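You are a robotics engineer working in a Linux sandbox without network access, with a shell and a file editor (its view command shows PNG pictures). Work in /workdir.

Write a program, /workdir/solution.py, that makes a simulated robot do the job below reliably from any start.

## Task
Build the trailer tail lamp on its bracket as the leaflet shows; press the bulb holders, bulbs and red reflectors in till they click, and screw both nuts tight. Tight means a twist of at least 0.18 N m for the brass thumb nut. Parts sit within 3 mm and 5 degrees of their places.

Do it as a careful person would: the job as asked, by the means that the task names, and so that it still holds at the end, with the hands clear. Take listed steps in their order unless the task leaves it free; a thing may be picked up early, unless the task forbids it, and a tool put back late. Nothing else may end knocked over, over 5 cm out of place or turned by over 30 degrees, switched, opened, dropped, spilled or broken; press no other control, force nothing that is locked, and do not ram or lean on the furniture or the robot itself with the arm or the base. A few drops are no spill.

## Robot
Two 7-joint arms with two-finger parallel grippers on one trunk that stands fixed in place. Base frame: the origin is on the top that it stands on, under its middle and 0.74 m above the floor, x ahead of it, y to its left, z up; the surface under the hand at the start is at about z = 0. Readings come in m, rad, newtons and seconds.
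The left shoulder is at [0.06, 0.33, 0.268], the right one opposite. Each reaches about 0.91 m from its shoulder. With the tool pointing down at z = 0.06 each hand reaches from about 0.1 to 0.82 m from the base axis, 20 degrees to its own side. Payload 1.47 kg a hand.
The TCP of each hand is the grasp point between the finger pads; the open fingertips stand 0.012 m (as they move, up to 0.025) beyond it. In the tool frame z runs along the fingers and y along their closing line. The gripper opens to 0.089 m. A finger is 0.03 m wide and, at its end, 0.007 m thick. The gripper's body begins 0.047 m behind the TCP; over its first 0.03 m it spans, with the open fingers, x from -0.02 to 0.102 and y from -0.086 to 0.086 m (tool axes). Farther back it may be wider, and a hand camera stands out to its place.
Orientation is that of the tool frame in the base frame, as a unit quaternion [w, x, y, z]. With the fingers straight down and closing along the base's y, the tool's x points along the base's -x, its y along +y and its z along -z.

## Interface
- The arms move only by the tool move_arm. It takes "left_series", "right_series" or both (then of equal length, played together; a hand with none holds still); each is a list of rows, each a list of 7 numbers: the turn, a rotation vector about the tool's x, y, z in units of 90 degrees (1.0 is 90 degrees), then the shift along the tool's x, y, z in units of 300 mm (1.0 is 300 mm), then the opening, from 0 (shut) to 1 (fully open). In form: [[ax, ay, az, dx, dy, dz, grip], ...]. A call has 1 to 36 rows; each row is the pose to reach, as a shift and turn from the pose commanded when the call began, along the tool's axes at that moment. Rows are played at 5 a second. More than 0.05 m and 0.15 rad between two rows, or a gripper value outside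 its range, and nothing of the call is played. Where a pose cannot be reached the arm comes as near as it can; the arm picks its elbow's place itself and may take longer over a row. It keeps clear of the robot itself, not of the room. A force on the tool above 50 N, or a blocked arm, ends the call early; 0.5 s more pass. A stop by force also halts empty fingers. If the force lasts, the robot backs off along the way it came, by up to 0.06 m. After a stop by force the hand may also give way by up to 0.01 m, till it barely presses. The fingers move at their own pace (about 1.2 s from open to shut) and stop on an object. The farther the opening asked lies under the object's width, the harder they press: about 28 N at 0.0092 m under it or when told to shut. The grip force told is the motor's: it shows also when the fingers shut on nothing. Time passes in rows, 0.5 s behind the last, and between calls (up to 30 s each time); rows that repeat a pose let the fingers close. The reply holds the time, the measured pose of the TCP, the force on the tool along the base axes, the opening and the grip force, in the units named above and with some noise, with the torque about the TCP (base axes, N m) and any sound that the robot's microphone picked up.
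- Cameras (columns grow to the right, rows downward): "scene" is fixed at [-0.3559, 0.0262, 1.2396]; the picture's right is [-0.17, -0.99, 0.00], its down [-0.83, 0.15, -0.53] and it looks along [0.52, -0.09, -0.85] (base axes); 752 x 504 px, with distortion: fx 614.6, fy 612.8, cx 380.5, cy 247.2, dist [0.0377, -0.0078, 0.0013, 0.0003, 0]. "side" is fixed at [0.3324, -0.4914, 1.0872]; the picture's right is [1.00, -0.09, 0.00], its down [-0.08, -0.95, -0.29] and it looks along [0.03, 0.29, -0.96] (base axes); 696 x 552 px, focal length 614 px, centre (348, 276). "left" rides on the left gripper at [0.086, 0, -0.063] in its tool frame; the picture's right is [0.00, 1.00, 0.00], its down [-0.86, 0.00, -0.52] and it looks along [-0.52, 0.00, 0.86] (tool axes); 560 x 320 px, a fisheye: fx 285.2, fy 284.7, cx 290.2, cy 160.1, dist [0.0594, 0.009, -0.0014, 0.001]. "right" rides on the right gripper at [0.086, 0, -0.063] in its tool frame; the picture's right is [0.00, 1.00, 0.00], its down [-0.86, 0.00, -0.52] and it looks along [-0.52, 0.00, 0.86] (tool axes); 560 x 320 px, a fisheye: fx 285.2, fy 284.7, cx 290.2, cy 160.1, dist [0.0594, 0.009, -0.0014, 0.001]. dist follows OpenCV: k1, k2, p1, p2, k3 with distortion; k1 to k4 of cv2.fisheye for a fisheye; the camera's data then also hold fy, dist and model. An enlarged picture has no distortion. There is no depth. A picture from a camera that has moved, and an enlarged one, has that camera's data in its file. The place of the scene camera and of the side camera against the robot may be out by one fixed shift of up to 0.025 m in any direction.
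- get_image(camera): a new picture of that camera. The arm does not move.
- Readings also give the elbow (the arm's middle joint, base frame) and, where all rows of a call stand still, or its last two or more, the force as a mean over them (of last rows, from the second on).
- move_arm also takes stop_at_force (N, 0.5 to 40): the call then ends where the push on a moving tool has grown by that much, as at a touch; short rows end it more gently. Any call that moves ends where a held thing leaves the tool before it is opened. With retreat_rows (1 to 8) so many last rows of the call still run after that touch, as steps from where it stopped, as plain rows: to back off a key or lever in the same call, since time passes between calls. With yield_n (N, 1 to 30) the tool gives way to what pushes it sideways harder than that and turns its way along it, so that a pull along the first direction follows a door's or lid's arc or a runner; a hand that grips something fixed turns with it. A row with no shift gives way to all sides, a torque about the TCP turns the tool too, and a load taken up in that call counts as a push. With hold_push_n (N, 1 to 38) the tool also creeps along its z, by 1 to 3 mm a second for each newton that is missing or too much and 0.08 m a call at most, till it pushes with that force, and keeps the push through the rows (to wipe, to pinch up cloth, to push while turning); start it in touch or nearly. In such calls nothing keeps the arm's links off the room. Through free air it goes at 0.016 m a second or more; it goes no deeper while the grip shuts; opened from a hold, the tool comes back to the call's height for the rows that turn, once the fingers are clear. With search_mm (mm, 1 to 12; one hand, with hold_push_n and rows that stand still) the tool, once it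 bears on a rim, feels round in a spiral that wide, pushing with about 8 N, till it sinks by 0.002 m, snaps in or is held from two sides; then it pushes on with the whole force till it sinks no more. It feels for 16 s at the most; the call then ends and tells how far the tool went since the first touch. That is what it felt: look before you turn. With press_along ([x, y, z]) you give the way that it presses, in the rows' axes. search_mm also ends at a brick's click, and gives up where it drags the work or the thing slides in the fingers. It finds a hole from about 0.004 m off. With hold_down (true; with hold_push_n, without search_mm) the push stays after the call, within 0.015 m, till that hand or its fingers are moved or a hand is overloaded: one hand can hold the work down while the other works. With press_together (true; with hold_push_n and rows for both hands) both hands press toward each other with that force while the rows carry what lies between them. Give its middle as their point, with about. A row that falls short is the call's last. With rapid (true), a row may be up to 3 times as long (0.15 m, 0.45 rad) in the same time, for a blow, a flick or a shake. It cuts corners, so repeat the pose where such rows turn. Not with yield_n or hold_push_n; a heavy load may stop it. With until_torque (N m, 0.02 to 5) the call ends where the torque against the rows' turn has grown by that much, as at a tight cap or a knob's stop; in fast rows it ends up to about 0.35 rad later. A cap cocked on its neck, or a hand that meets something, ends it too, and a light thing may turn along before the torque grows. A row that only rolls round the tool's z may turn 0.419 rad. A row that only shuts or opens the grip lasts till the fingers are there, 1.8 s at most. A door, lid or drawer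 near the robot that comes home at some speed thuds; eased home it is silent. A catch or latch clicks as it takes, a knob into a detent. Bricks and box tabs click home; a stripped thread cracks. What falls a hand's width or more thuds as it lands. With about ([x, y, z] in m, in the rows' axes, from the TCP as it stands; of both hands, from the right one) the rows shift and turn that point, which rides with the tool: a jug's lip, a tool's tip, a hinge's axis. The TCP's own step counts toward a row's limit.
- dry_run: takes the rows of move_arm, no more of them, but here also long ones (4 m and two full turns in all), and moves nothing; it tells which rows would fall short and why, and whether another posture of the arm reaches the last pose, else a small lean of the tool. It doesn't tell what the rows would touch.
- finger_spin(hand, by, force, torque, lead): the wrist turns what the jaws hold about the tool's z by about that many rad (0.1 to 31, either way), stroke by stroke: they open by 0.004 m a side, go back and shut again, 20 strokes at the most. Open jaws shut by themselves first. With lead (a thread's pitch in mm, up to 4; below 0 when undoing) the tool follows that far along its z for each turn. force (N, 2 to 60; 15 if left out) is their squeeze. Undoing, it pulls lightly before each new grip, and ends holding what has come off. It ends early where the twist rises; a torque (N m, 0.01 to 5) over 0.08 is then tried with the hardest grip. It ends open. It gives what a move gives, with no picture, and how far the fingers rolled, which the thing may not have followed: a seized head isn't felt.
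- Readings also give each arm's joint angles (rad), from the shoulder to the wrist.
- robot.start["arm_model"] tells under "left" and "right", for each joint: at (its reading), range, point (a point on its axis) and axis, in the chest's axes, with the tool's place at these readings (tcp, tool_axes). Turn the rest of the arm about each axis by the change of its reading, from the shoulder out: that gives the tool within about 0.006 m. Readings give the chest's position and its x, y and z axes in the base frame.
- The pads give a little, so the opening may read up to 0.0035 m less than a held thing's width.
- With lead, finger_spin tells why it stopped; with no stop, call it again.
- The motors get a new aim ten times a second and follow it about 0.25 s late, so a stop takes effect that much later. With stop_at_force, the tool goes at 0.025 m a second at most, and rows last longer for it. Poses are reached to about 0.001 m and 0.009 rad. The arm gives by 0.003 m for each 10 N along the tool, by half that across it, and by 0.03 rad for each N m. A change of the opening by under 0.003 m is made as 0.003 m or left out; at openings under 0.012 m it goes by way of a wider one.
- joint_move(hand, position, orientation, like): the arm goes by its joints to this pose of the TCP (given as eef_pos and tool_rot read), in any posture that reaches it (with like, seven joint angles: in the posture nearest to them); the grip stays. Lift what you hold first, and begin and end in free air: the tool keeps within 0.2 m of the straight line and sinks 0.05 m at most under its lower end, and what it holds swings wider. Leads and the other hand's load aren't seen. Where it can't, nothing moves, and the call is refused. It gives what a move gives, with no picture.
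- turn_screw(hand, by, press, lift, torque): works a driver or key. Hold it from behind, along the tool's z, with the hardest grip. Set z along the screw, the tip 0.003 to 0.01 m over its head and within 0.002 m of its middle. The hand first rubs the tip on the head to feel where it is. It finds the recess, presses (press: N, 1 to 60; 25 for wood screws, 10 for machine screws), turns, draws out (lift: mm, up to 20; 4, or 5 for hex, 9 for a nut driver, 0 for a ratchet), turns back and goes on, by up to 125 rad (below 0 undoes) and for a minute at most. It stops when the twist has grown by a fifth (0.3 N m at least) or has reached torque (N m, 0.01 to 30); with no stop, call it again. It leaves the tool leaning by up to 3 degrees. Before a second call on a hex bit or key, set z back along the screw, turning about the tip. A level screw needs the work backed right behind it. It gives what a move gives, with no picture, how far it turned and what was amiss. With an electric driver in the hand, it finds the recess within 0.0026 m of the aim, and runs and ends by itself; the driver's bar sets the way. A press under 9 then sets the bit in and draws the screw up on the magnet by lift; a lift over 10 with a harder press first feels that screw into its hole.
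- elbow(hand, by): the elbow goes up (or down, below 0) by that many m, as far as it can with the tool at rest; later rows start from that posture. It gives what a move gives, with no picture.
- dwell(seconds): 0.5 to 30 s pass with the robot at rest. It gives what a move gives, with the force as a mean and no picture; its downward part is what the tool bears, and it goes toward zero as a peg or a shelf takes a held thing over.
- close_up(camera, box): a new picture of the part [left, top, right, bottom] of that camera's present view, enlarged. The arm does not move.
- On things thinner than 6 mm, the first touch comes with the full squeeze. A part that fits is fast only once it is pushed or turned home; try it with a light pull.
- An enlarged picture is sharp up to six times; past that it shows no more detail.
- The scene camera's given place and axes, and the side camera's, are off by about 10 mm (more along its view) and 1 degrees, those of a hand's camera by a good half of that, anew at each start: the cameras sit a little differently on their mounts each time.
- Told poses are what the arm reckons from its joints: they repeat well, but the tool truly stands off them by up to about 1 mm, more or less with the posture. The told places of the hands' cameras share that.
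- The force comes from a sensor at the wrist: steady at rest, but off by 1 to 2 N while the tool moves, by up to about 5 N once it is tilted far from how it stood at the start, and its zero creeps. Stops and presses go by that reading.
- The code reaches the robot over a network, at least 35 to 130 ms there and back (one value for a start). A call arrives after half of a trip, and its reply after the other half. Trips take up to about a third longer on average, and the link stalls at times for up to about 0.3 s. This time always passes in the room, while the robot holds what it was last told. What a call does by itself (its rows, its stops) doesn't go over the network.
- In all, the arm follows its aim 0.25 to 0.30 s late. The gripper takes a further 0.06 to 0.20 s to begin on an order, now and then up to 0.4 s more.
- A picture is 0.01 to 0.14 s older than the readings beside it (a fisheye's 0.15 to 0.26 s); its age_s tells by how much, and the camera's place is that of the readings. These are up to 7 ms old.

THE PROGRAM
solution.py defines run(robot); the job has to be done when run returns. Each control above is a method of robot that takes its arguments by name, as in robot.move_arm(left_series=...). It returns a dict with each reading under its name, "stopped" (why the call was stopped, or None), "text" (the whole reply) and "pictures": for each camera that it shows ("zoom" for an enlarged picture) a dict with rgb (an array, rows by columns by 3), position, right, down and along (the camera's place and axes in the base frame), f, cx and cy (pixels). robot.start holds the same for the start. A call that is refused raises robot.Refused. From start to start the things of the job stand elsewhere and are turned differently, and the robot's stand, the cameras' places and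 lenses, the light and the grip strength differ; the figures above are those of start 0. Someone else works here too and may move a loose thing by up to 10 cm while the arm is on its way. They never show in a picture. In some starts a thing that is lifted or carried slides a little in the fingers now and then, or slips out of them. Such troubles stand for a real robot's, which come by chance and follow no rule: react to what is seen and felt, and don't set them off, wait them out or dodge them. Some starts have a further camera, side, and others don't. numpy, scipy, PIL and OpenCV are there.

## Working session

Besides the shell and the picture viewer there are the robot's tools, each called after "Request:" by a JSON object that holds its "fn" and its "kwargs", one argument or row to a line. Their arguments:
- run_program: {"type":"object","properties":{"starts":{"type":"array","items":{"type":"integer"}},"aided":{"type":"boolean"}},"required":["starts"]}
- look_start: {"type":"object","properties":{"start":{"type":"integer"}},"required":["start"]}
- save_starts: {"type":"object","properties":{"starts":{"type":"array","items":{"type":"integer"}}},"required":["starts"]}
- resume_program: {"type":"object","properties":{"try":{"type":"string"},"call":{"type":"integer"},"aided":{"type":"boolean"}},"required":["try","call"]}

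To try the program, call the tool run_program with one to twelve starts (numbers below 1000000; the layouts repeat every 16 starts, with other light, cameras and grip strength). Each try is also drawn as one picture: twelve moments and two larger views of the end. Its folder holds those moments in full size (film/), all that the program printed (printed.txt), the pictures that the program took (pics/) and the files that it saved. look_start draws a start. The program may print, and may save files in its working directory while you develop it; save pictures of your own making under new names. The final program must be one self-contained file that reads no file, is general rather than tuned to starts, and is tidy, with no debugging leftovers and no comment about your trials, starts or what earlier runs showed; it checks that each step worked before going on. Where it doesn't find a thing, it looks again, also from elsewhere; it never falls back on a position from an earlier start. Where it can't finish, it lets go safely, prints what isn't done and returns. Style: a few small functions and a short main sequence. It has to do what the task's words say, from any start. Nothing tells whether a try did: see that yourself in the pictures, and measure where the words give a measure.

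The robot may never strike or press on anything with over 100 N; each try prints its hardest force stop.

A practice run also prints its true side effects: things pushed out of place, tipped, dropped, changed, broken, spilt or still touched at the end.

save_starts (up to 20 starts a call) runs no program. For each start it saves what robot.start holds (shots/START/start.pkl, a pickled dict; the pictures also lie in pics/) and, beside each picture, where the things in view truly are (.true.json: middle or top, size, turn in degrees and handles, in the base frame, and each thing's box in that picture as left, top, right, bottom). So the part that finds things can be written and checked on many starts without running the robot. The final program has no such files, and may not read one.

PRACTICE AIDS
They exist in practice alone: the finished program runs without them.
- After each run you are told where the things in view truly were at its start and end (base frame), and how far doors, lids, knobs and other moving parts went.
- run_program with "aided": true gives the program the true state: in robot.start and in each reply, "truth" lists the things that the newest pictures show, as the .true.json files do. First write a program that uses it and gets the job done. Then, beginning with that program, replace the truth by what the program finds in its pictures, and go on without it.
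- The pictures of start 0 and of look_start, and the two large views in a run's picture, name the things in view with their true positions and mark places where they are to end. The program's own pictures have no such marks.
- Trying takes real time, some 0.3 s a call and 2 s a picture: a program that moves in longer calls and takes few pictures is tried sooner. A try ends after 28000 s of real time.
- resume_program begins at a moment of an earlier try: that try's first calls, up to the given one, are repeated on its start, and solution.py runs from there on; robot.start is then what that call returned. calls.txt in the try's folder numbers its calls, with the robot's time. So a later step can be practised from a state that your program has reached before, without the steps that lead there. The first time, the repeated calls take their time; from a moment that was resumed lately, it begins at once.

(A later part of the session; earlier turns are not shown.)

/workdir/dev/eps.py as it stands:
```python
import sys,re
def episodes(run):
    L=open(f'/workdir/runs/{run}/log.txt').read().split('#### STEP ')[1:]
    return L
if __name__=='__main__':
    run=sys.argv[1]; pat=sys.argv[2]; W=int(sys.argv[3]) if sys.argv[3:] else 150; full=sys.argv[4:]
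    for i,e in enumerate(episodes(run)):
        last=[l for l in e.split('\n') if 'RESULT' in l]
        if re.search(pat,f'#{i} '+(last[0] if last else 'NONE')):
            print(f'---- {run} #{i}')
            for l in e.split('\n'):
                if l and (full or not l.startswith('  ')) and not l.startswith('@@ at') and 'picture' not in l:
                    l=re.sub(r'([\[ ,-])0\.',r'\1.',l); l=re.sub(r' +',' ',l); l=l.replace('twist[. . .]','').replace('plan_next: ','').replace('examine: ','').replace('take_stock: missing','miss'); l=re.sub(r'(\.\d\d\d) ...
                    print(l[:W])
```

```bash
cd /workdir; cat src/85_handling.py src/89_main.py
```

```text
# ---------------------------------------------------------------- handling the parts

def go(arm, posture):
    if not arm.travel(posture):
        raise Trouble(f"the {arm.name} arm finds no way")


def look_close(arm, kind, pose):
    return View(arm, pose @ kind.shape.middle, 0.4 if kind.round else 0.7)


def pick_up(cell, part, plan):
    """Look at the part from just above, grip it and lift it. False where it is not where the plan has it."""
    arm, kind = plan.arm, part.kind
    arm.set_fingers(plan.opening)
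    go(arm, plan.above_source)
    view, blocks = look_close(arm, kind, plan.source), cell.blocks([part])
    rivals = part.guesses(view, blocks, post(part.middle - UP, 0.04, 2)) if part.handled else []
    fits = [examine([view], kind, grounded(cell, part, p), blocks, height=0.0002) for p in [plan.source, *rivals]]
    score, pose = max(fits, key=lambda f: f[0] + 0.08 * (f is fits[0]))
    if score < 0.8 * SURE:
        part.lose()
        update(cell, view)
        return False
    part.pose = pose
    if np.abs(pose @ kind.shape.skin - plan.source @ kind.shape.skin).max() > 0.005:
        return False
    tool = pose @ plan.grab
    arm.home_in(backed(tool, 0.05))
    if arm.feel(tool.p - backed(tool, 0.05).p, 5, 0.005) and (tool.p - arm.pose.p) @ tool.R[:, 2] > 0.002:
        part.miss()
        raise Trouble(f"the fingers met something beside the {part}")
    arm.correct(tool)
    arm.set_fingers(0)
    part.handled = True
    if abs(arm.opening + 0.0005 - plan.width) > 0.003:
        arm.set_fingers(plan.opening)
        part.miss()
        raise Trouble(f"the fingers did not close on the {part}")
    arm.load, arm.in_hand = part, plan.hold.inverse().shifted((tool.p - arm.pose.p) @ tool.R * [1, 0, 1])
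    part.lose()
    arm.move(raised(tool, 0.06), 0.015)
    return True


def check_load(arm, doubt=0):
    """Take a picture of what the hand holds and see how far it has slid down; with doubt, also sideways."""
    kind, tool = arm.load.kind, arm.pose
    held, across, found = tool @ arm.in_hand, tool.R[:, 1], []
    view, axes = View(arm, held @ kind.shape.middle, 0.7), np.array([np.cross(across, UP), across, UP]).T
    aside, down, lean = ((0.0001, 0.003, 0.002), (0.002, 0.0002, 0.002), (0.002, 0.002, 0.03))[doubt]
    spread = [aside, 0.002, down, 0.002, lean if kind.round else 0.03, 0.003]
    for drop in (0.0, 0.004, 0.008):
        pose = fit([view], kind.shape, held.shifted(-UP * drop), spread, np.array([3, 2, 1.5, 1, 0.6, 0.4]) * MM, axes=axes)
        clear = match_edges(view, kind.shape, pose, 0.0005, ())[2]
        found.append((clear.sum() / max(len(clear), 1) - 10 * np.linalg.norm(pose.p - held.p), pose))
    score, pose = max(found, key=lambda f: f[0])
    if score > HUNCH:
        arm.in_hand = tool.inverse() @ pose.shifted(UP * min(0.0, held.p[2] - pose.p[2]))
    return view


def lamp_in(view, blocks):
    """The bracket's pose as the arm that took the view has to reckon it, just here."""
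    cell = view.arm.cell
    spread, reaches = [0.001, 0.001, 0.0005, 0.002, 0.002, 0.003], np.array([2, 1.5, 1, 0.6, 0.5]) * MM
    return fit([view], BRACKET.shape, cell.lamp, spread, reaches, cell.blocks([first(cell, BRACKET)]) + blocks)


def let_go(arm):
    part, arm.load = arm.load, None
    part.pose = squared(part.kind, arm.pose @ arm.in_hand)
    arm.set_fingers(arm.plan.width + 0.009)
    arm.move(arm.hover or raised(arm.aim, HOVER), 0.015)


def set_down(arm, target):
    """Lower the load onto the bench in the target pose, and let go."""
    part = arm.load
    check_load(arm)
    arm.move((target @ arm.in_hand.inverse()).shifted(UP * 0.02))
    if not arm.feel(-UP * 0.03, 2.5, 0.0015):
        raise Trouble(f"the {part} did not meet the bench")
    let_go(arm)
    part.pose = target


def insert(arm, step, target):
    """Lower the load into its seat, giving way or feeling round for the way in where it catches; and let go."""
    cell, part = arm.cell, arm.load
    for attempt in range(3):
        view = check_load(arm, attempt)
        lamp = lamp_in(view, part.kind.shape.blocks(arm.pose @ arm.in_hand))
        seat = Pose(step.seat(lamp).p, turn(UP * (lamp.yaw - cell.lamp.yaw)) @ target.R)
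        tool = seat @ arm.in_hand.inverse()
        arm.home_in(tool.shifted(UP * (step.entry + 0.008)))
        arm.feel(-UP * (step.entry + 0.012))
        for way_in in [{"yield_n": 1}] * part.kind.round + [{"search_mm": 3 + attempt}]:
            if arm.pose.p[2] - tool.p[2] > step.play:
                arm.push(7, 3, **way_in)
                arm.push(1.5, 1.5, yield_n=1)
        if arm.pose.p[2] - tool.p[2] < step.play:
            let_go(arm)
            part.pose = seat
            return
        arm.move(tool.shifted(UP * step.entry), 0.012)
        arm.move(arm.hover)
    raise Trouble(f"the {part} does not go into its seat")


def check_seat(arm, part, step):
    """Look at a part that should be in its seat, if need be from other sides too, and take its pose from the picture."""
    cell, kind, seat = arm.cell, part.kind, step.seat(arm.cell.lamp)
    for attempt in range(4):
        view = look_at(cell.arms, part.middle, 0.2, 0.6, 0.6, whim=2.0) if attempt else look_close(arm, kind, seat)
        fits = [examine([view], kind, seat.shifted(UP * z), cell.blocks([part]), 0.0006, 0.003, 0.02)
                for z in (0, 0.003, 0.006, step.entry) if view]
        score, pose = max(fits, key=lambda f: f[0], default=(0.0, None))
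        if score > HUNCH:
            part.pose = pose
            return
    part.lose()


def come_over(cell, part, tools, costs, opening):
    """Bring an empty hand over the best of some tool poses at a part. Gives the arm and that pose."""
    found = []
    for arm in cell.arms:
        numbers, more, postures = reach(arm, tools, lambda tool: raised(tool, 0.05), (opening,), [part])
        found += zip(np.array(costs)[numbers] + more + 0.1 * arm.distance(postures) + 0.5 * arm.resting, [arm] * len(more), numbers, postures)
    for _, arm, k, posture in sorted(found, key=lambda f: f[0])[:4]:
        arm.set_fingers(opening)
        if arm.travel(posture):
            return arm, tools[k]
    raise Trouble(f"no arm can work at the {part}")


def work_above(cell, part, height, opening, leans=(0.0,)):
    """Bring an empty hand over a part in its seat. Gives the arm, and the tool pose with the fingertips at a height."""
    tools, costs = [], []
    for yaw, lean in itertools.product(cell.lamp.yaw + around(24), leans):
        tool = downward([0, 0, 0], yaw, lean)
        tools.append(tool.shifted([*part.pose.p[:2], height] - tool @ [-0.014 * np.sign(lean), 0, tip_reach(opening)]))
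        costs.append(10 * abs(lean))
    return come_over(cell, part, tools, costs, opening)


def press_home(cell, part, step):
    """Push on the part with the fingertips, harder and harder, till it clicks or is felt to be home."""
    top = step.seat(cell.lamp).p[2] + part.kind.shape.skin[:, 2].max()
    arm, tool = work_above(cell, part, top, step.fingers, np.arange(-3, 7) * 0.2)
    arm.home_in(tool.shifted(UP * (step.entry + 0.003)))
    clicks = cell.clicks
    if arm.feel(-UP * (step.entry + 0.008), 3) and arm.pose.p[2] - tool.p[2] < step.play + 0.003:
        for force in (12, 17, 22, 27, 32, 38, 38):
            if cell.clicks == clicks:
                arm.push(force, 2, yield_n=1.2)
        arm.push(1.5, 2.5, yield_n=1.2)
        part.fast = cell.clicks > clicks or abs(arm.pose.p[2] - tool.p[2]) < 0.0005
    arm.move(arm.hover, 0.015)
    return arm


def screw_tight(cell, part, step):
    """Spin the nut down its stud till the twist reaches its mark, from a fresh posture for every two turns."""
    for _ in range(7):
        arm, tool = work_above(cell, part, step.place[2] + 0.01, 0.036)
        arm.move(tool.shifted(UP * 0.025))
        arm.home_in(tool)
        reply = arm.heed(cell.call("finger_spin", hand=arm.name, by=4 * np.pi, lead=1.25, torque=0.25), None)
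        part.fast = "rose to the torque" in reply["text"]
        arm.set_fingers(0.036)
        arm.move(Pose(arm.hover.p, arm.aim.R), 0.015)
        if part.fast:
            break
    return arm


def push_clear(cell, part):
    """Push a part that cannot be gripped where it is toward more room, with the shut fingers."""
    balls, middle, tools, costs = part.kind.shape.balls(part.pose), part.middle, [], []
    height = max(ground_under(cell.blocks([part]), balls[:, :3]), balls[:, 2].min()) + 0.3 * np.ptp(balls[:, 2])
    walls = [b for b in cell.own + cell.blocks([part]) if b.top > height]
    for way, spin in itertools.product(level(part.pose.yaw + around(24)), around(4)):
        behind = middle + way * (((balls[:, :3] - middle) @ way).min() - 0.018)
        tools.append(downward([*behind[:2], height + tip_reach(0)], heading(way) + spin))
        room = sum(gap(balls + [*(distance * way), 0], walls) for distance in (0.007, 0.02, 0.035))
        costs.append(0.5 * abs(np.cos(spin)) - 60 * room + cell.random.random())
    part.misses.append(middle)
    arm, tool = come_over(cell, part, tools, costs, 0.0)
    part.handled = True
    part.lose()
    arm.home_in(tool.shifted(UP * 0.04))
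    if arm.feel(-UP * 0.04, 3, 0.004):
        arm.move(arm.aim.shifted(UP * 0.0015))
    arm.feel(unit((middle - tool.p) * [1, 1, 0]) * 0.042, 5, 0.004)
    arm.move(arm.aim.shifted(UP * 0.05), 0.015)


def put_back(plan):
    """Set a load down again: where it came from, else on an open place, else gently on whatever is below."""
    arm, part = plan.arm, plan.arm.load
    stance = plan.source.shifted(-plan.source.p * [1, 1, 0] - UP * (plan.source @ part.kind.shape.skin)[:, 2].min())
    spots = itertools.islice(free_spots(arm.cell, part, plan.source), 6)
    targets = [plan.source] + [upright(spot, yaw) @ stance for spot, _ in spots for yaw in around(12)]
    tools = [target @ plan.hold for target in targets]
    numbers, costs, postures = reach(arm, tools, lambda tool: raised(tool, 0.06), (plan.opening,), [part])
    for k in np.argsort(costs + 2 * (numbers > 0))[:6]:
        if arm.travel(postures[k]):
            return set_down(arm, targets[numbers[k]])
    arm.feel(-UP * arm.aim.p[2], 2.5, 0.005)
    let_go(arm)
    part.lose()


def recover(cell, trouble):
    """After a trouble: back off, and free the hand of what it still holds."""
    print(f"{trouble}; trying again")
    for arm in cell.arms:
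        for attempt in range(4):
            try:
                arm.move(arm.hover or arm.aim.shifted(UP * 0.02 * (not arm.resting)), 0.015)
                if arm.load:
                    put_back(arm.plan)
                break
            except (Trouble, cell.robot.Refused):
                arm.hover = None
        if arm.load:
            raise Stuck(f"the {arm.load} cannot be set down")


# ---------------------------------------------------------------- the job

class Step:
    """Where a part belongs on the bracket, how far above that it may first touch, and how far it goes in freely (mm)."""

    def __init__(self, kind, place, entry, play, finish=None, fingers=0):
        self.kind, self.place, self.finish = kind, np.array(place) * MM, finish
        self.entry, self.play, self.fingers = entry * MM, play * MM, fingers * MM

    def seat(self, lamp):
        return lamp @ upright(self.place)

    def holds(self, lamp, part, tilt):
        """Whether the part is in this seat, and leans by no more than an angle."""
        pose = self.seat(lamp).inverse() @ part.pose
        return np.hypot(*pose.p[:2]) < 0.003 and -0.003 < pose.p[2] < self.play + 0.003 and pose.tilt < tilt


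STEPS = [Step(GASKET, (0, 0, 14), 56, 5),
         *[Step(kind, (x, 0, 4.5), 14, 7, press_home, 12) for kind, x in zip(HOLDERS, SOCKETS)],
         *[Step(CUP, (x, 0, 18), 15, 3) for x in SOCKETS],
         *[Step(kind, (x, 0, 20.5), 24, 5, press_home) for kind, x in zip(BULBS, SOCKETS)],
         *[Step(kind, (x, 0, 37), 27, 3.5) for kind, x in zip(LENSES, SOCKETS)],
         Step(COVER, (0, 0, 18), 58, 3),
         *[Step(WASHER, (x, 0, 52), 18, 6) for x in STUDS],
         *[Step(NUT, (x, 0, 55), 15, 11, screw_tight) for x in STUDS],
         *[Step(REFLECTOR, (x, PEG_LINE, 4), 7, 4, press_home, 16) for x in STUDS]]


def move_on(cell, part, step, whim):
    """Pick a part up and bring it to its seat, or to a place from where that can be done."""
    if part.misses_at(part.middle) % 3 == 2:
        return push_clear(cell, part)
    plan, fitting = plan_next(cell, part, step, whim)
    plan.arm.plan = plan
    if pick_up(cell, part, plan):
        part.seat, part.fast, clicks = step.seat(cell.lamp), False, cell.clicks
        go(plan.arm, plan.above_target)
        if fitting:
            insert(plan.arm, step, plan.target)
            part.fast = cell.clicks > clicks
            check_seat(plan.arm, part, step)
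        else:
            set_down(plan.arm, plan.target)


def install(cell, step):
    """Get one part into its seat and fast there, however many moves and second tries that takes."""
    spare = [part for part in cell.parts if part.kind is step.kind and not part.fitted]
    part = min(spare, key=lambda part: np.linalg.norm(part.middle - step.seat(cell.lamp).p) if part.pose else np.inf)
    troubles = finishes = 0
    for _ in range(20):
        try:
            look_for(cell, part)
            loose = step.finish and not part.fast
            if not step.holds(cell.lamp, part, 0.16 if loose else 0.12) or loose and finishes == 3:
                finishes = 0
                move_on(cell, part, step, 0.3 * troubles)
            elif loose:
                check_seat(step.finish(cell, part, step), part, step)
                finishes += 1
            else:
                part.pose, part.fitted = step.seat(cell.lamp), True
                return
        except (Trouble, cell.robot.Refused) as trouble:
            troubles += 1
            recover(cell, trouble)
    raise Stuck(f"the {part} could not be fitted")


def get_bearings(cell):
    for _ in range(3):
        try:
            return survey(cell)
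        except (Trouble, cell.robot.Refused) as trouble:
            recover(cell, trouble)
    raise Stuck("the bench could not be surveyed")


def run(robot):
    cell, left = Cell(robot), list(STEPS)
    try:
        get_bearings(cell)
        while left:
            install(cell, left[0])
            left.pop(0)
        print("The lamp is built.")
    except (Stuck, Trouble, robot.Refused) as trouble:
        print(f"Stopped: {trouble}. Not fitted: {', '.join(step.kind.name for step in left)}.")
    for arm in cell.arms:
        if arm.rest is not None and not arm.resting:
            with suppress(Trouble, robot.Refused):
                arm.park()
```

```bash
cd /workdir; cat src/70_world.py src/40_looking.py
```

```text
# ---------------------------------------------------------------- knowing where everything is

SURE, HUNCH = 0.55, 0.3  # the likeness from which a thing counts as seen, or as worth a closer look
FURNITURE = [GASKET, COVER, RACK, TAPE, CAN]
SMALL_PARTS = [*HOLDERS, *BULBS, *LENSES, CUP, CUP, CUP, NUT, NUT, REFLECTOR, REFLECTOR]


@dataclass(eq=False)
class Part:
    """One thing on the bench. It has no pose while it is in a hand or not found."""
    kind: Kind
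    pose: Pose = None
    last_seen: np.ndarray = None
    seat: Pose = None
    handled: bool = False
    fast: bool = False
    fitted: bool = False
    misses: list = field(default_factory=list)

    def __str__(self):
        return self.kind.name

    @property
    def middle(self):
        return self.pose @ self.kind.shape.middle

    def lose(self):
        self.last_seen, self.pose = self.middle if self.pose else self.last_seen, None

    def miss(self):
        """Note that it could not be taken where it seemed to be."""
        self.misses.append(self.middle)
        self.lose()

    def misses_at(self, point):
        return sum(np.linalg.norm(point - miss) < 0.02 for miss in self.misses)

    def stances(self):
        """The ways in which it may rest, each with the turns to try. Once handled, it may have fallen over."""
        kind = self.kind
        if not self.handled:
            return [(kind.stance, kind.yaws)]
        if kind.flat:
            leaning = [] if kind.round else [(Pose(UP * 0.008, turn([0.25, 0, 0])), around(120))]
            return [(kind.stance, kind.yaws), (kind.resting(0), kind.yaws), *leaning]
        return [(kind.resting(0), (0,)), (kind.resting(np.pi), (0,))] + [(kind.resting(t), around(24)) for t in kind.tilts]

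    def guesses(self, view, blocks, within):
        """Rough poses for it in a view. Once handled, it may be on top of something."""
        floors, count = ([b for b in blocks if not b.radius], 8) if self.handled else ([], 4)
        return [pose for stance, yaws in self.stances() for pose in guesses(view, self.kind.shape, stance, yaws, blocks, count, within, floors)]


def first(cell, kind):
    return next(part for part in cell.parts if part.kind is kind)


def bench(cell):
    return block(cell.lamp, (-0.66, 0.66), (-0.42, 0.42), (-1, 1))


def squared(kind, pose):
    """The pose with a slight tilt taken out; a round thing that lies is rolled till its y is level."""
    axis = pose.R[:, 2]
    if np.sin(pose.tilt) < 0.05:
        return Pose(pose.p, turn(np.cross(axis, UP * np.sign(axis[2]))) @ pose.R)
    side = unit(np.cross(UP, axis))
    return Pose(pose.p, np.array([np.cross(side, axis), side, axis]).T) if kind.round and lies(pose) else pose


def ground_under(blocks, points):
    """The height of the highest of the blocks that lies under the points, or else of the bench."""
    return max([0.0, *[b.top for b in blocks if b.top < points[..., 2].min() + 0.003 and b.under(points).any()]])


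def grounded(cell, part, pose):
    """The pose set right down on what is under the part, or on its stand, where it is nearly there."""
    low, stand = ((p @ part.kind.shape.skin)[:, 2].min() for p in (pose, part.kind.stance))
    ground = ground_under(cell.blocks([part]), pose @ part.kind.shape.middle)
    return next((pose.shifted(UP * (z - low)) for z in (max(stand, ground), ground) if abs(z - low) < 0.005), pose)


def examine(views, kind, pose, blocks, aside=0.01, height=0.001, tilt=0.005):
    """Fit a thing from a pose that may be off by so much. Gives how well the views show it there, and its pose."""
    shape, standing = kind.shape, np.sin(pose.tilt) < 0.05
    spread = [aside, aside, height, *[tilt if standing else 0.06] * 2, 1e-4 if standing and kind.round else 20 * aside]
    pose = fit(views, shape, pose, spread, shape.step * np.array([1.5, 1.2, 0.8, 0.5, 0.3, 0.2]), blocks)
    each = [fit([view], shape, pose, [0.001] * 3 + [0.003] * 3, [0.001, 0.0005], blocks) for view in views] if views[1:] else [pose]
    scores, shares = np.array([likeness(view, shape, own, blocks) for view, own in zip(views, each)]).T
    weights = (shares / [np.linalg.norm(view.camera.p - pose.p) for view in views]) ** 2 + 1e-9
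    return np.average(scores, weights=weights) * min(1.0, shares.max() / 0.6), squared(kind, pose)


def recognise(cell, views, kinds, within):
    """Give places to the missing things of some kinds, the clearest first; doubtful ones are kept as hunches."""
    blocks, found, checked = cell.blocks(), [], []
    missing = [part for part in cell.parts if part.kind in kinds and not part.pose and all(arm.load is not part for arm in cell.arms)]
    for view, part in itertools.product(views, {(part.kind, part.handled): part for part in missing}.values()):
        poses = filter(None, [*part.guesses(view, blocks, within), part.seat])
        found += [(*examine([view], part.kind, pose, blocks), part.kind, view) for pose in poses]
    for score, pose, kind, view in sorted(found, key=lambda f: -f[0]):
        if score > HUNCH and all(k is not kind or np.linalg.norm(p.p - pose.p) > 2 * kind.shape.step for _, p, k in checked):
            near = [v for v in views if v is view or np.linalg.norm(v.camera.p - pose.p) < 0.55]
            checked.append((*examine(near, kind, pose, blocks), kind))
    for score, pose, kind in sorted(checked, key=lambda f: -f[0]):
        part, middle = next((part for part in missing if part.kind is kind and not part.pose), None), pose @ kind.shape.middle
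        seated = part and part.seat and np.linalg.norm(pose.p - part.seat.p) < 0.006
        if seated or part and within.distance(middle) < 0 < gap(np.r_[middle, 0.001][None], cell.own + cell.blocks()):
            if score > SURE + 0.08 * bool(seated) + 0.1 * max(0, part.misses_at(middle) - 5):
                part.pose = pose
            elif score > HUNCH:
                cell.hunches.append((score, kind, middle))


def take_stock(cell, views):
    """Find what is missing in the views: large things first, as they hide the small ones."""
    recognise(cell, views, [LEAFLET], block(cell.lamp, (-0.4, 0.4), (0.1, 0.42), (0, 0.3)))
    recognise(cell, views, FURNITURE, bench(cell))
    rack, rest, gasket = (first(cell, kind) for kind in (RACK, REST, GASKET))
    if gasket.pose and not gasket.handled and not rest.pose:
        rest.pose = gasket.pose @ GASKET.stance.inverse()
    views = [view for view in views if np.linalg.norm(view.camera.p - view.point) < 0.6]
    if rack.pose:
        recognise(cell, views, [WASHER], block(rack.pose, (-0.045, 0.045), (-0.02, 0.02), (0, 0.03)))
    recognise(cell, views, SMALL_PARTS + [part.kind for part in cell.parts if part.handled], bench(cell))
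    if first(cell, LEAFLET).pose:
        cell.keep_out.pop("leaflet", None)
    if all(first(cell, kind).pose for kind in (TAPE, CAN)):
        cell.keep_out.pop("unseen", None)


def update(cell, view):
    """Forget the places of loose things that a view shows to be gone, and find what is missing in it."""
    for part in cell.parts:
        if part.pose and not part.fitted and (part.kind.grip or part.kind is REST):
            blocks = cell.blocks([part])
            if view.sees(part.pose @ part.kind.shape.skin, blocks).mean() > 0.8 and examine([view], part.kind, part.pose, blocks)[0] < HUNCH:
                part.lose()
                part.handled = True
    take_stock(cell, [view])


def places_to_look(cell, part):
    """Where to look for a part, from how far and how widely: at hunches, where it was last seen, and all over."""
    points = cell.lamp @ grid((-0.54, 0.54), (-0.3, 0.3), 0.18)
    start = cell.lamp.p if part.last_seen is None else part.last_seen * [1, 1, 0]
    points = [start] * 2 + sorted(points[points[:, 0] > -0.2], key=lambda point: np.linalg.norm(point - start))
    size = np.ptp(part.kind.shape.skin, axis=0).max()
    for point in points * 2:
        for _ in range(3):
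            hunches = [h for h in cell.hunches if h[1] is part.kind and gap(np.r_[h[2], 0][None], cell.blocks()) > 0]
            if hunches:
                place = max(hunches, key=lambda h: h[0])[2]
                yield place * [1, 1, 0], 0.22 + 0.6 * size, 0.25 + size
                cell.hunches = [h for h in cell.hunches if h[1] is not part.kind or np.linalg.norm(h[2] - place) > 0.03]
        yield point, 0.3 + 0.4 * size, 0.55


def look_for(cell, part):
    """Take new pictures, from changing sides, till a missing part shows."""
    for count, (point, distance, angle) in enumerate(places_to_look(cell, part)):
        if part.pose:
            return
        view = look_at(cell.arms, point, distance, angle, whim=min(2.0, 0.7 * count))
        if view:
            update(cell, view)
    if not part.pose:
        raise Stuck(f"the {part} is nowhere to be seen")


def bracket_in(view, yaws, within):
    """How well a view shows the bracket and in what pose, with a camera that may sit askew on the hand."""
    shape, reaches = BRACKET.shape, np.array([8, 8, 5, 3, 2, 1, 0.6]) * MM
    poses = [fit([view], shape, guess, [0.02, 0.02, 0.01, 0.02, 0.02, 0.05], reaches) for guess in guesses(view, shape, BRACKET.stance, yaws, (), 3, within)]
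    return max([(np.prod(likeness(view, shape, pose)), pose) for pose in poses], key=lambda f: f[0], default=(0.0, None))


def find_bracket(cell):
    """Look over the bench from high up, with either arm and in several directions, till the bracket shows."""
    cell.keep_out = {"unseen": block(upright([0, 0, 0]), (-2, 2), (-2, 2), (0, 0.27))}
    arms, views = sorted(cell.arms, key=lambda arm: abs(arm.pose.p[1])), []
    for arm in arms:
        arm.rest, arm.camera_error = None, Pose(np.zeros(3))
    for inward, lean in ((0.45, 0.6), (0.2, 0.75), (0.6, 0.35), (0.0, 0.5)):
        for arm in arms + arms[:1]:
            bearing = -inward * np.sign(arm.chain.shoulder[1])
            lookout = downward(arm.chain.shoulder * [1, 1, 0] + level(bearing) * 0.27 + UP * 0.44, bearing, lean)
            for posture in arm.postures([lookout], (0.0,))[0]:
                if np.linalg.norm(arm.pose.p - lookout.p) > 0.02:
                    arm.travel(posture, tries=3)
        views += [View(arm, arm.pose @ CAMERA @ [0, -0.05, 1], 0.75) for arm in arms]
        score, pose = max((bracket_in(view, BRACKET.yaws, post([0, 0, -1], 0.9, 2)) for view in views[-2:]), key=lambda f: f[0])
        if score > SURE:
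            return upright(pose.p * [1, 1, 0], pose.yaw), views
    raise Trouble("the bracket is nowhere to be seen")


def calibrate(arm, views, lamp):
    """Work out from pictures of the bracket how the camera sits on the hand; gives the bracket's pose, or None."""
    points, sightings = BRACKET.shape.skin, []
    for view in views:
        if view.arm is arm and view.sees(lamp @ points).mean() > 0.6:
            score, pose = bracket_in(view, lamp.yaw + np.array([-0.04, 0.0, 0.04]), post(lamp.p - UP, 0.09, 2))
            if score > 0.8 * SURE:
                shown = points[view.sees(pose @ points)]
                sightings.append((view, shown, view.pixels(pose @ shown)))

    def misses(x):
        arm.camera_error, pose = Pose(x[3:6], turn(x[6:])), upright([x[0], x[1], 0], x[2])
        return np.concatenate([x[3:] * 20] + [(view.pixels(pose @ shown) - seen).ravel() for view, shown, seen in sightings])

    sides = np.array([unit(view.tool.R[:2, 0]) for view, _, _ in sightings])
    if len(sides) < 3 or (sides @ sides.T).min() > 0.3:
        return None
    x = least_squares(misses, np.r_[lamp.p[:2], lamp.yaw, np.zeros(6)], loss="soft_l1", x_scale=0.01).x
    return upright([x[0], x[1], 0], x[2]) if np.median(np.abs(misses(x))) < 1.5 else None


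def look_round(arm, lamp, offset):
    """Pictures of the bracket from three sides."""
    sides = around(3)[:, None] + offset + [-0.6, -0.2, 0.2, 0.6]
    return list(filter(None, [look_at([arm], lamp @ [0, -0.02, 0], 0.3, 0.55, 0.45, yaws) for yaws in sides]))


def lookout_points(cell):
    """Points on the bench whose surroundings together cover it."""
    points = [[u, v if abs(u) > 0.3 else min(v, 0.1), 0] for u in (-0.45, -0.16, 0.16, 0.45) for v in (-0.32, -0.05, 0.22)]
    return [point for point in cell.lamp @ points if point[0] > -0.2]


def survey(cell):
    """Find the bracket, calibrate both cameras on it, and find everything else."""
    lamp, views = find_bracket(cell)
    cell.lamp = lamp
    cell.parts = [Part(BRACKET, lamp)] + [Part(kind) for kind in [LEAFLET, REST, *FURNITURE, *SMALL_PARTS, WASHER, WASHER]]
    cell.keep_out = {"wall": block(lamp, (-2, 2), (0.39, 1), (0, 2)), "unseen": block(lamp, (-2, 2), (-2, 2), (0, 0.13)),
                     "leaflet": block(lamp, (-0.3, 0.3), (0.17, 0.4), (0, 0.29))}
    for arm in cell.arms:
        arm.choose_rest()
    found = []
    for arm in cell.arms:
        points = [point for point in lookout_points(cell) if (point[1] > 0) == (arm.name == "left")]
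        views += look_round(arm, lamp, 0.0) + list(filter(None, [look_at([arm], point, 0.42, 0.55, 0.35) for point in points]))
        found.append(calibrate(arm, views, lamp) or calibrate(arm, views + look_round(arm, lamp, 1.0), lamp))
        if not found[-1]:
            raise Trouble(f"the {arm.name} camera does not agree with itself on the bracket")
    left, right = found
    cell.lamp = cell.parts[0].pose = upright((left.p + right.p) * [0.5, 0.5, 0], heading(left.R[:, 0] + right.R[:, 0]))
    take_stock(cell, views)
    for part in cell.parts:
        if part.kind is not REST:
            look_for(cell, part)


# ---------------------------------------------------------------- taking pictures

COLOURS = {  # ranges of hue, of saturation, of brightness against the table's and against that nearby
    "red": ((-20, 14), (0.38, 2)), "orange": ((18, 41), (0.5, 2)), "brass": ((39, 62), (0.3, 2)), "blue": ((195, 235), (0.22, 2)),
    "wood": ((22, 46), (0.22, 0.66)), "plain": (None, (-1, 0.35)), "dark": (None, (-1, 0.35), (-1, 0.82)),
    "pale": (None, (-1, 0.25), (0.88, 9)), "white": (None, (-1, 0.28), (0.9, 9), (1.06, 9))}
TONES = ((-60, 300, 6), (0, 1, 0.12), (0, 2.5, 0.15), (0, 2.5, 0.1))  # the scales of these four, and how softly a range ends
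CAMERA = Pose(np.array([0.086, 0.0, -0.063]), turn([0.0, -0.543, 0.0]) @ turn([0.0, 0.0, np.pi / 2]))


class View:
    """An enlarged picture from a hand's camera, round a point and some angle to each side of it."""

    def __init__(self, arm, point, angle):
        cell, lens = arm.cell, arm.cell.robot.start["pictures"][arm.name]
        x, y, z = (arm.pose @ CAMERA).inverse() @ point
        off = np.arctan2(np.hypot(x, y), z)
        middle = [lens["cx"], lens["cy"]] + lens["f"] * off * (1 + lens["dist"][0] * off ** 2) * unit(np.array([x, y]))
        size, half = np.array(lens["rgb"].shape[1::-1]), lens["f"] * angle * np.array([1.0, 0.6])
        middle = np.clip(middle, half, size - half)
        cell.call("dwell", seconds=0.5)
        picture = cell.call("close_up", camera=arm.name, box=np.r_[middle - half, middle + half].astype(int).tolist())["pictures"]["zoom"]
        self.arm, self.point, self.rgb, self.f = arm, point, np.asarray(picture["rgb"], np.uint8), picture["f"]
        self.centre = np.array([picture["cx"], picture["cy"]]) - 0.5
        axes = np.array([picture["right"], picture["down"], picture["along"]]).T
        self.told, self.tool = Pose(np.array(picture["position"]), Rotation.from_matrix(axes).as_matrix()), arm.pose
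        self.balls = np.concatenate([a.chain.balls(a.joints[None], hand_balls(a.opening)[a is arm:])[0] for a in cell.arms])
        self.develop()

    def develop(self):
        """Take out the colour cast, and scale the picture so that its grain has a slope of about one."""
        smooth = cv2.GaussianBlur(np.float32(self.rgb), (0, 0), 0.9)
        some = smooth[::4, ::4].reshape(-1, 3)
        grey = some[(np.ptp(some, axis=1) < 0.22 * some.max(1)) & (some.max(1) > 70)]
        smooth = smooth / np.median(grey if len(grey) > 100 else some + 1, 0)
        hue, saturation, brightness = cv2.split(cv2.cvtColor(smooth, cv2.COLOR_RGB2HSV))
        self.scale = self.f / np.linalg.norm(self.point - self.camera.p)
        coarse = cv2.resize(np.uint8(np.clip(brightness * 100, 1, 255)), None, None, *[min(1.0, 200 / self.scale)] * 2, cv2.INTER_AREA)
        nearby = cv2.resize(np.float32(cv2.medianBlur(coarse, 17)), hue.shape[::-1]) / 100
        tones = (hue + 60) % 360 - 60, saturation, brightness, brightness / nearby
        self.tones = [np.uint8(np.clip((tone - low) / (high - low), 0, 1) * 255 + 0.5) for tone, (low, high, _) in zip(tones, TONES)]
        self.image = smooth / np.float32(0.004 + 2.5 * np.median(np.linalg.norm(np.gradient(smooth[::3], axis=1), axis=2)))

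    @lru_cache(4)
    def colour(self, name):
        """For each pixel, how far it is of a colour (0 to 1). A mirror has none, but is "busy" with edges."""
        if name == "busy":
            return np.minimum(self.busy * np.float32(4 / 255), 1) * self.colour("plain")
        within = [cv2.LUT(tone, np.float32(np.clip(0.5 + (np.ptp(span) / 2 - np.abs(np.linspace(low, high, 256) - np.mean(span))) / soft, 0, 1)))
                  for tone, span, (low, high, soft) in zip(self.tones, COLOURS[name], TONES) if span]
        return np.min(within, 0)

    @cached_property
    def busy(self):
        return cv2.GaussianBlur(np.uint8(255) * (np.abs(self.grain(1.0)) > 0.4), (0, 0), 0.005 * self.scale)

    @lru_cache(3)
    def grain(self, blur):
        """For each pixel, the doubled direction across the edges near it, as a complex number of size 0 to 1."""
        gx, gy = np.gradient(self.image, axis=(1, 0))
        xx, yy, xy = (cv2.GaussianBlur(np.einsum("ijk,ijk->ij", a, b), (0, 0), blur) for a, b in ((gx, gx), (gy, gy), (gx, gy)))
        return np.pad(((xx - yy + 2j * xy) / (xx + yy + 1.0))[1:-1, 1:-1], 1)

    @property
    def camera(self):
        return self.told @ self.arm.camera_error

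    def pixels(self, points):
        local = self.camera.inverse() @ points
        return local[..., :2] / np.maximum(local[..., 2:], 1e-3) * self.f + self.centre

    def look_up(self, image, points, offsets=np.zeros((1, 3))):
        """The values of an image at each point plus each offset."""
        camera = self.camera
        x, y, z = np.float32(camera.inverse() @ points).T[:, :, None] + np.float32(offsets @ camera.R).T[:, None]
        scale, (cx, cy) = np.float32(self.f) / np.maximum(z, 1e-3), np.float32(self.centre + 0.5)
        height, width = image.shape
        return image.take(np.int32(np.clip(y * scale + cy, 0, height - 1)) * width + np.int32(np.clip(x * scale + cx, 0, width - 1)))

    def rays(self, pixels):
        return np.c_[(pixels - self.centre) / self.f, np.ones(len(pixels))] @ self.camera.R.T

    def sees(self, points, blocks=(), margin=0.0):
        """Which points are in the picture and hidden neither by the robot nor by the blocks."""
        pixels, eye = self.pixels(points), self.camera.p
        seen = ((pixels > 2) & (pixels < np.array(self.rgb.shape[1::-1]) - 3)).all(1)
        seen[seen] = ~balls_hide(self.balls + [0, 0, 0, margin / 3], eye, points[seen])
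        for b in [*self.arm.cell.own, *blocks]:
            seen[seen] = ~b.hides(eye, points[seen], margin)
        return seen


def viewpoints(arm, point, distance, slant, yaws):
    """Clear postures from which the arm's camera sees a point, each with a cost."""
    sight = CAMERA.R @ unit(np.array([0.0, -0.12, 1.0]))
    tools = [downward([0, 0, 0], yaw, lean) for yaw in yaws for lean in (-0.35, 0.0, 0.3, 0.6, 0.9, 1.2)]
    tools = [t.shifted(point - t @ (CAMERA.p + sight * distance)) for t in tools]
    q, k = arm.postures(tools, (0.0, 0.7, -0.7))
    if not len(q):
        return []
    carried, blocks = arm.carried(), arm.cell.own + arm.cell.blocks()
    clear = (arm.clearance(q, carried) > ON_THE_WAY + [0.01, 0.01, 0.01]).all(1)
    found = []
    for posture, tool, balls in zip(q[clear], np.array(tools)[k[clear]], arm.chain.balls(q, carried[1:])[clear]):
        eye, spots = tool @ CAMERA.p, point + np.r_[level(around(4)) * 0.02, [UP * 0]] + UP * 0.045
        hidden = np.any([balls_hide(balls, eye, spots)] + [b.hides(eye, spots) for b in blocks], 0).mean()
        cost = 3 * hidden + 2 * abs(np.arccos(unit(eye - point)[2]) - slant) + 0.7 * arm.resting
        found.append((cost + 0.1 * arm.distance(posture[None])[0] + 0.7 * arm.awkwardness(posture[None])[0], arm, posture))
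    return found


def look_at(arms, point, distance, angle, slant=0.3, yaws=around(12), whim=0.0):
    """Take a picture of a point from some distance; with a whim, from a less obvious side."""
    found = [f for arm in arms for f in viewpoints(arm, point, distance, slant, yaws)]
    found.sort(key=lambda f: f[0] + whim * f[1].cell.random.random())
    for _, arm, posture in found[:4]:
        if arm.travel(posture, tries=1):
            return View(arm, point, angle)
    return None
```

```bash
cd /workdir/dev; export OMP_NUM_THREADS=1 OPENBLAS_NUM_THREADS=1; timeout 100 python3 eps.py 033_start118 "#19" 90 | cut -c1-260
```

```text
---- 033_start118 #19
19 reflector at call 861 clock 1883
== reflector FIT right cost3.5 slants .39 .39 open0.058  from [.267 .158 .002] to [ .154 -
v0868 reflector .71 -> [.266 .157 .000] yaw-1.571 tilt0.000
check_load: v0885 shift [-. .2 . ] turn [ . .001 -. ] edges .12
lamp_in: shift [-.937 -.195 .155] yaw -.001 tilt .002
the right arm cannot get there; trying again
check_load: v0903 shift [-. .6 . ] turn [-. -.001 . ] edges .34
== reflector FIT right cost3.7 slants .39 .39 open0.058  from [.267 .158 .002] to [ .154 -
v0911 reflector .72 -> [.265 .159 .000] yaw2.356 tilt0.000
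v0911 reflector .69 -> [.265 .159 .000] yaw-.000 tilt0.000
v0911 reflector .34 -> [.257 .164 .014] yaw3.142 tilt3.142
v0911 reflector .38 -> [.267 .157 .019] yaw2.392 tilt1.721
the right arm finds no way; trying again
Stopped: the reflector cannot be set down. Not fitted: reflector.
```

```bash
cd /workdir/dev; export OMP_NUM_THREADS=1 OPENBLAS_NUM_THREADS=1; timeout 100 python3 eps.py 033_start118 "#19" 200 full | cut -c1-330 | sed -n 1,120p
```

```text
---- 033_start118 #19
19 reflector at call 861 clock 1883
== reflector FIT right cost3.5 slants .39 .39 open0.058  from [.267 .158 .002] to [ .154 -.369 .008 ]
 [862] 1914s move_ r p[.328,-.476,.692] F[.6,.1,.8] w0.057 
 [863] 1917s joint l p[.516,.117,.418] F[-.4,.9,-.4] w0.015 
 [864] 1919s joint l p[.326,.475,.691] F[.0,1.7,-.9] w0.015 
 [865] 1921s joint r p[.445,-.041,.553] F[.2,.1,.4] w0.057 
 [866] 1922s joint r p[.268,.183,.096] F[.3,.3,.5] w0.057 
v0868 reflector .71 -> [.266 .157 .000] yaw-1.571 tilt0.000
 [869] 1925s move_ r p[.266,.174,.075] F[.4,.0,.9] w0.057 
 [870] 1926s move_ r p[.266,.174,.075] F[.2,.0,.5] w0.057 
 [871] 1926s move_ r p[.266,.174,.075] F[.5,.0,.7] w0.057 
 [872] 1929s move_ r {'stop_at_force': 5} p[.267,.154,.028] F[.4,.3,.5] w0.057 
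 [873] 1930s move_ r p[.266,.154,.03] F[.6,.0,.5] w0.057 
 [874] 1931s move_ r p[.267,.154,.029] F[.3,.2,.7] w0.057 
 [875] 1933s move_ r p[.266,.154,.029] F[.3,.0,.5] w0.04 
 [876] 1935s move_ r p[.266,.155,.09] F[.5,.0,.0] w0.04 
 [877] 1939s joint r p[.387,.233,.29] F[.1,.3,.3] w0.04 
 [878] joint_move REFUSED it found no way there; nothing moved {'position': [.232, .17, .325], 'like': [1.455, -.191, -.394, 2.226, -2.112, -.142, 1.734]}
 [879] 1940s joint r p[.324,.233,.342] F[-.3,.8,.2] w0.04 
 [880] 1942s joint r p[.232,.170,.325] F[-.3,.8,.3] w0.04 
 [881] 1945s joint r p[.348,-.302,.123] F[.1,.4,.4] w0.04 
 [882] 1946s joint r p[.183,-.383,.137] F[.2,.6,.2] w0.04 
 [883] 1947s joint r p[.164,-.373,.091] F[.3,.4,.3] w0.04 
check_load: v0885 shift [-. .2 . ] turn [ . .001 -. ] edges .12
lamp_in: shift [-.937 -.195 .155] yaw -.001 tilt .002
 [886] 1950s move_ r p[.156,-.370,.067] F[.2,.5,.0] w0.04 right hand out of reach,approached as far as the arm can: row 3 (row 3: the arm would meet the robot's body; short by .009 m and .0 rad)
the right arm cannot get there; trying again
 [887] 1951s move_ l p[.327,.476,.692] F[.2,1.7,-1.0] w0.015 
 [888] 1952s move_ r p[.165,-.374,.092] F[.5,.2,.1] w0.04 
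 [889] 1964s joint r p[.225,-.379,.135] F[.3,.4,.1] w0.04 
 [890] 1965s joint r p[.345,-.142,.091] F[-.1,.0,.1] w0.04 
 [891] 1966s joint r p[.299,.150,.197] F[-.1,.3,-.1] w0.04 
 [892] joint_move REFUSED it found no way there; nothing moved {'position': [.415, .26, .182], 'like': [1.212, .482, -.135, 1.77, -1.237, .458, 1.089]}
 [893] joint_move REFUSED it found no way there; nothing moved {'position': [.371, .247, .209], 'like': [1.403, .368, -.467, 1.906, -1.637, -.029, 1.684]}
 [894] 1968s joint r p[.335,.208,.206] F[-.1,.7,.3] w0.04 
 [895] 1969s joint r p[.370,.246,.209] F[.1,.4,.0] w0.04 
 [896] 1971s joint r p[.398,.263,.202] F[.3,.6,.2] w0.04 
 [897] 1972s joint r p[.415,.260,.182] F[.2,.4,.3] w0.04 
 [898] 1973s joint r p[.413,.241,.151] F[.5,.4,-.1] w0.04 
 [899] 1974s joint r p[.388,.213,.117] F[.4,.4,.3] w0.04 
 [900] 1975s joint r p[.336,.183,.092] F[.4,.0,.0] w0.04 
 [901] 1976s joint r p[.267,.155,.092] F[.6,.1,-.1] w0.04 
check_load: v0903 shift [-. .6 . ] turn [-. -.001 . ] edges .34
 [904] 1979s move_ r p[.266,.156,.052] F[.4,.3,.4] w0.04 
 [905] 1983s move_ r {'stop_at_force': 2.5} p[.267,.156,.029] F[.4,-.2,1.0] w0.04 stopped in row 19 (right hand): FORCE
 [906] 1984s move_ r p[.266,.155,.029] F[.5,.2,.6] w0.048 
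 [907] 1986s move_ r p[.267,.155,.092] F[.4,.2,.3] w0.048 
== reflector FIT right cost3.7 slants .39 .39 open0.058  from [.267 .158 .002] to [ .154 -.369 .008 ]
 [908] 2016s move_ r p[.267,.155,.091] F[.6,.1,.2] w0.057 
 [909] 2018s joint r p[.284,.141,.096] F[.2,.2,.0] w0.057 
v0911 reflector .72 -> [.265 .159 .000] yaw2.356 tilt0.000
v0911 reflector .69 -> [.265 .159 .000] yaw-.000 tilt0.000
v0911 reflector .34 -> [.257 .164 .014] yaw3.142 tilt3.142
v0911 reflector .38 -> [.267 .157 .019] yaw2.392 tilt1.721
 [912] 2021s move_ r p[.277,.147,.076] F[.3,.7,.1] w0.057 
 [913] 2021s move_ r p[.276,.147,.075] F[.3,.5,.3] w0.057 
 [914] 2022s move_ r p[.277,.147,.076] F[.1,.5,.4] w0.057 
 [915] 2025s move_ r {'stop_at_force': 5} p[.263,.161,.03] F[.3,.3,.1] w0.057 
 [916] 2026s move_ r p[.264,.161,.030] F[.4,.4,.6] w0.039 
 [917] 2028s move_ r p[.263,.160,.090] F[.1,.1,-.2] w0.039 
 [918] 2034s joint r p[.341,-.047,.220] F[.4,.4,.2] w0.039 
 [919] 2036s joint r p[.397,-.371,.112] F[.2,.2,-.1] w0.039 
 [920] 2038s joint r p[.413,-.593,.121] F[.3,.2,-.2] w0.039 
 [921] 2040s joint r p[.418,-.690,.212] F[.5,.2,.2] w0.039 
 [922] joint_move REFUSED it found no way there; nothing moved {'position': [.141, -.521, .125], 'like': [-1.985, -.281, 1.376, 2.605, 2.851, -.792, -2.505]}
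 [923] 2042s joint r p[.265,-.673,.174] F[.3,-.1,.1] w0.039 
 [924] 2043s joint r p[.140,-.520,.125] F[.2,-.1,.0] w0.039 
 [925] joint_move REFUSED it found no way there; nothing moved {'position': [.164, -.375, .092], 'like': [-1.907, .27, 1.638, 2.678, 2.882, -.897, -2.758]}
 [926] 2044s joint r p[.155,-.447,.095] F[.5,.3,.4] w0.039 
 [927] joint_move REFUSED it found no way there; nothing moved {'position': [.164, -.375, .092], 'like': [-1.907, .27, 1.638, 2.678, 2.882, -.897, -2.758]}
 [928] 2047s move_ r p[.164,-.374,.093] F[.1,1.0,.0] w0.039 
 [929] 2048s move_ r p[.164,-.374,.093] F[.0,.2,.1] w0.039 
 [930] 2049s joint r p[.189,-.479,.105] F[.2,.4,.1] w0.039 
 [931] joint_move REFUSED it found no way there; nothing moved {'position': [.164, -.375, .092], 'like': [-1.907, .27, 1.638, 2.678, 2.882, -.897, -2.758]}
 [932] 2050s joint r p[.151,-.424,.104] F[.2,.2,.0] w0.039 
 [933] joint_move REFUSED it found no way there; nothing moved {'position': [.164, -.375, .092], 'like': [-1.907, .27, 1.638, 2.678, 2.882, -.897, -2.758]}
 [934] joint_move REFUSED it found no way there; nothing moved {'position': [.151, -.397, .1], 'like': [-1.878, .41, 1.655, 2.69, 2.692, -1.012, -2.59]}
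 [935] 2051s move_ r p[.151,-.415,.103] F[.2,.3,-.2] w0.039 right hand out of reach,approached as far as the arm can: row 1 (row 1: the arm would meet the robot's body; short by .019 m and .07 rad)
the right arm finds no way; trying again
 [936] 2052s move_ l p[.328,.477,.692] F[-.1,1.4,-.9] w0.015 
 [937] 2053s move_ r p[.151,-.415,.103] F[.2,.3,.0] w0.039 right hand out of reach,approached as far as the arm can: row 1 (row 1: the arm would meet the robot's body; short by .01 m and .0 rad)
 [938] 2054s move_ r p[.151,-.415,.103] F[.1,.5,.0] w0.039 right hand out of reach,approached as far as the arm can: row 1 (row 1: the arm would meet the robot's body; short by .01 m and .0 rad)
 [939] 2054s move_ r p[.151,-.415,.103] F[.1,-.1,-.2] w0.039 right hand out of reach,approached as far as the arm can: row 1 (row 1: the arm would meet the robot's body; short by .01 m and .0 rad)
 [940] 2055s move_ r p[.151,-.415,.103] F[.3,.3,-.1] w0.039 right hand out of reach,approached as far as the arm can: row 1 (row 1: the arm would meet the robot's body; short by .01 m and .0 rad)
Stopped: the reflector cannot be set down. Not fitted: reflector.
 [941] 2057s joint r p[.353,-.567,.142] F[.4,-.2,-.2] w0.039 
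 [942] joint_move REFUSED it found no way there; nothing moved {'position': [.5, -.638, .365], 'like': [-1.319, -.225, .559, 2.061, .621, .812, -.785]}
 [943] joint_move REFUSED it found no way there; nothing moved {'position': [.536, -.628, .255], 'like': [-1.487, -.058, 1.037, 2.305, 1.265, .05, -1.353]}
 [944] 2059s joint r p[.465,-.610,.187] F[.2,.1,.4] w0.039 
 [945] 2060s joint r p[.535,-.628,.255] F[.1,.1,.2] w0.039 
 [946] 2061s joint r p[.548,-.630,.318] F[.6,.4,.1] w0.039 
 [947] 2063s joint r p[.500,-.637,.365] F[.6,.2,.2] w0.039 
 [948] 2065s joint r p[.329,-.476,.691] F[.1,.2,.2] w0.039 
```

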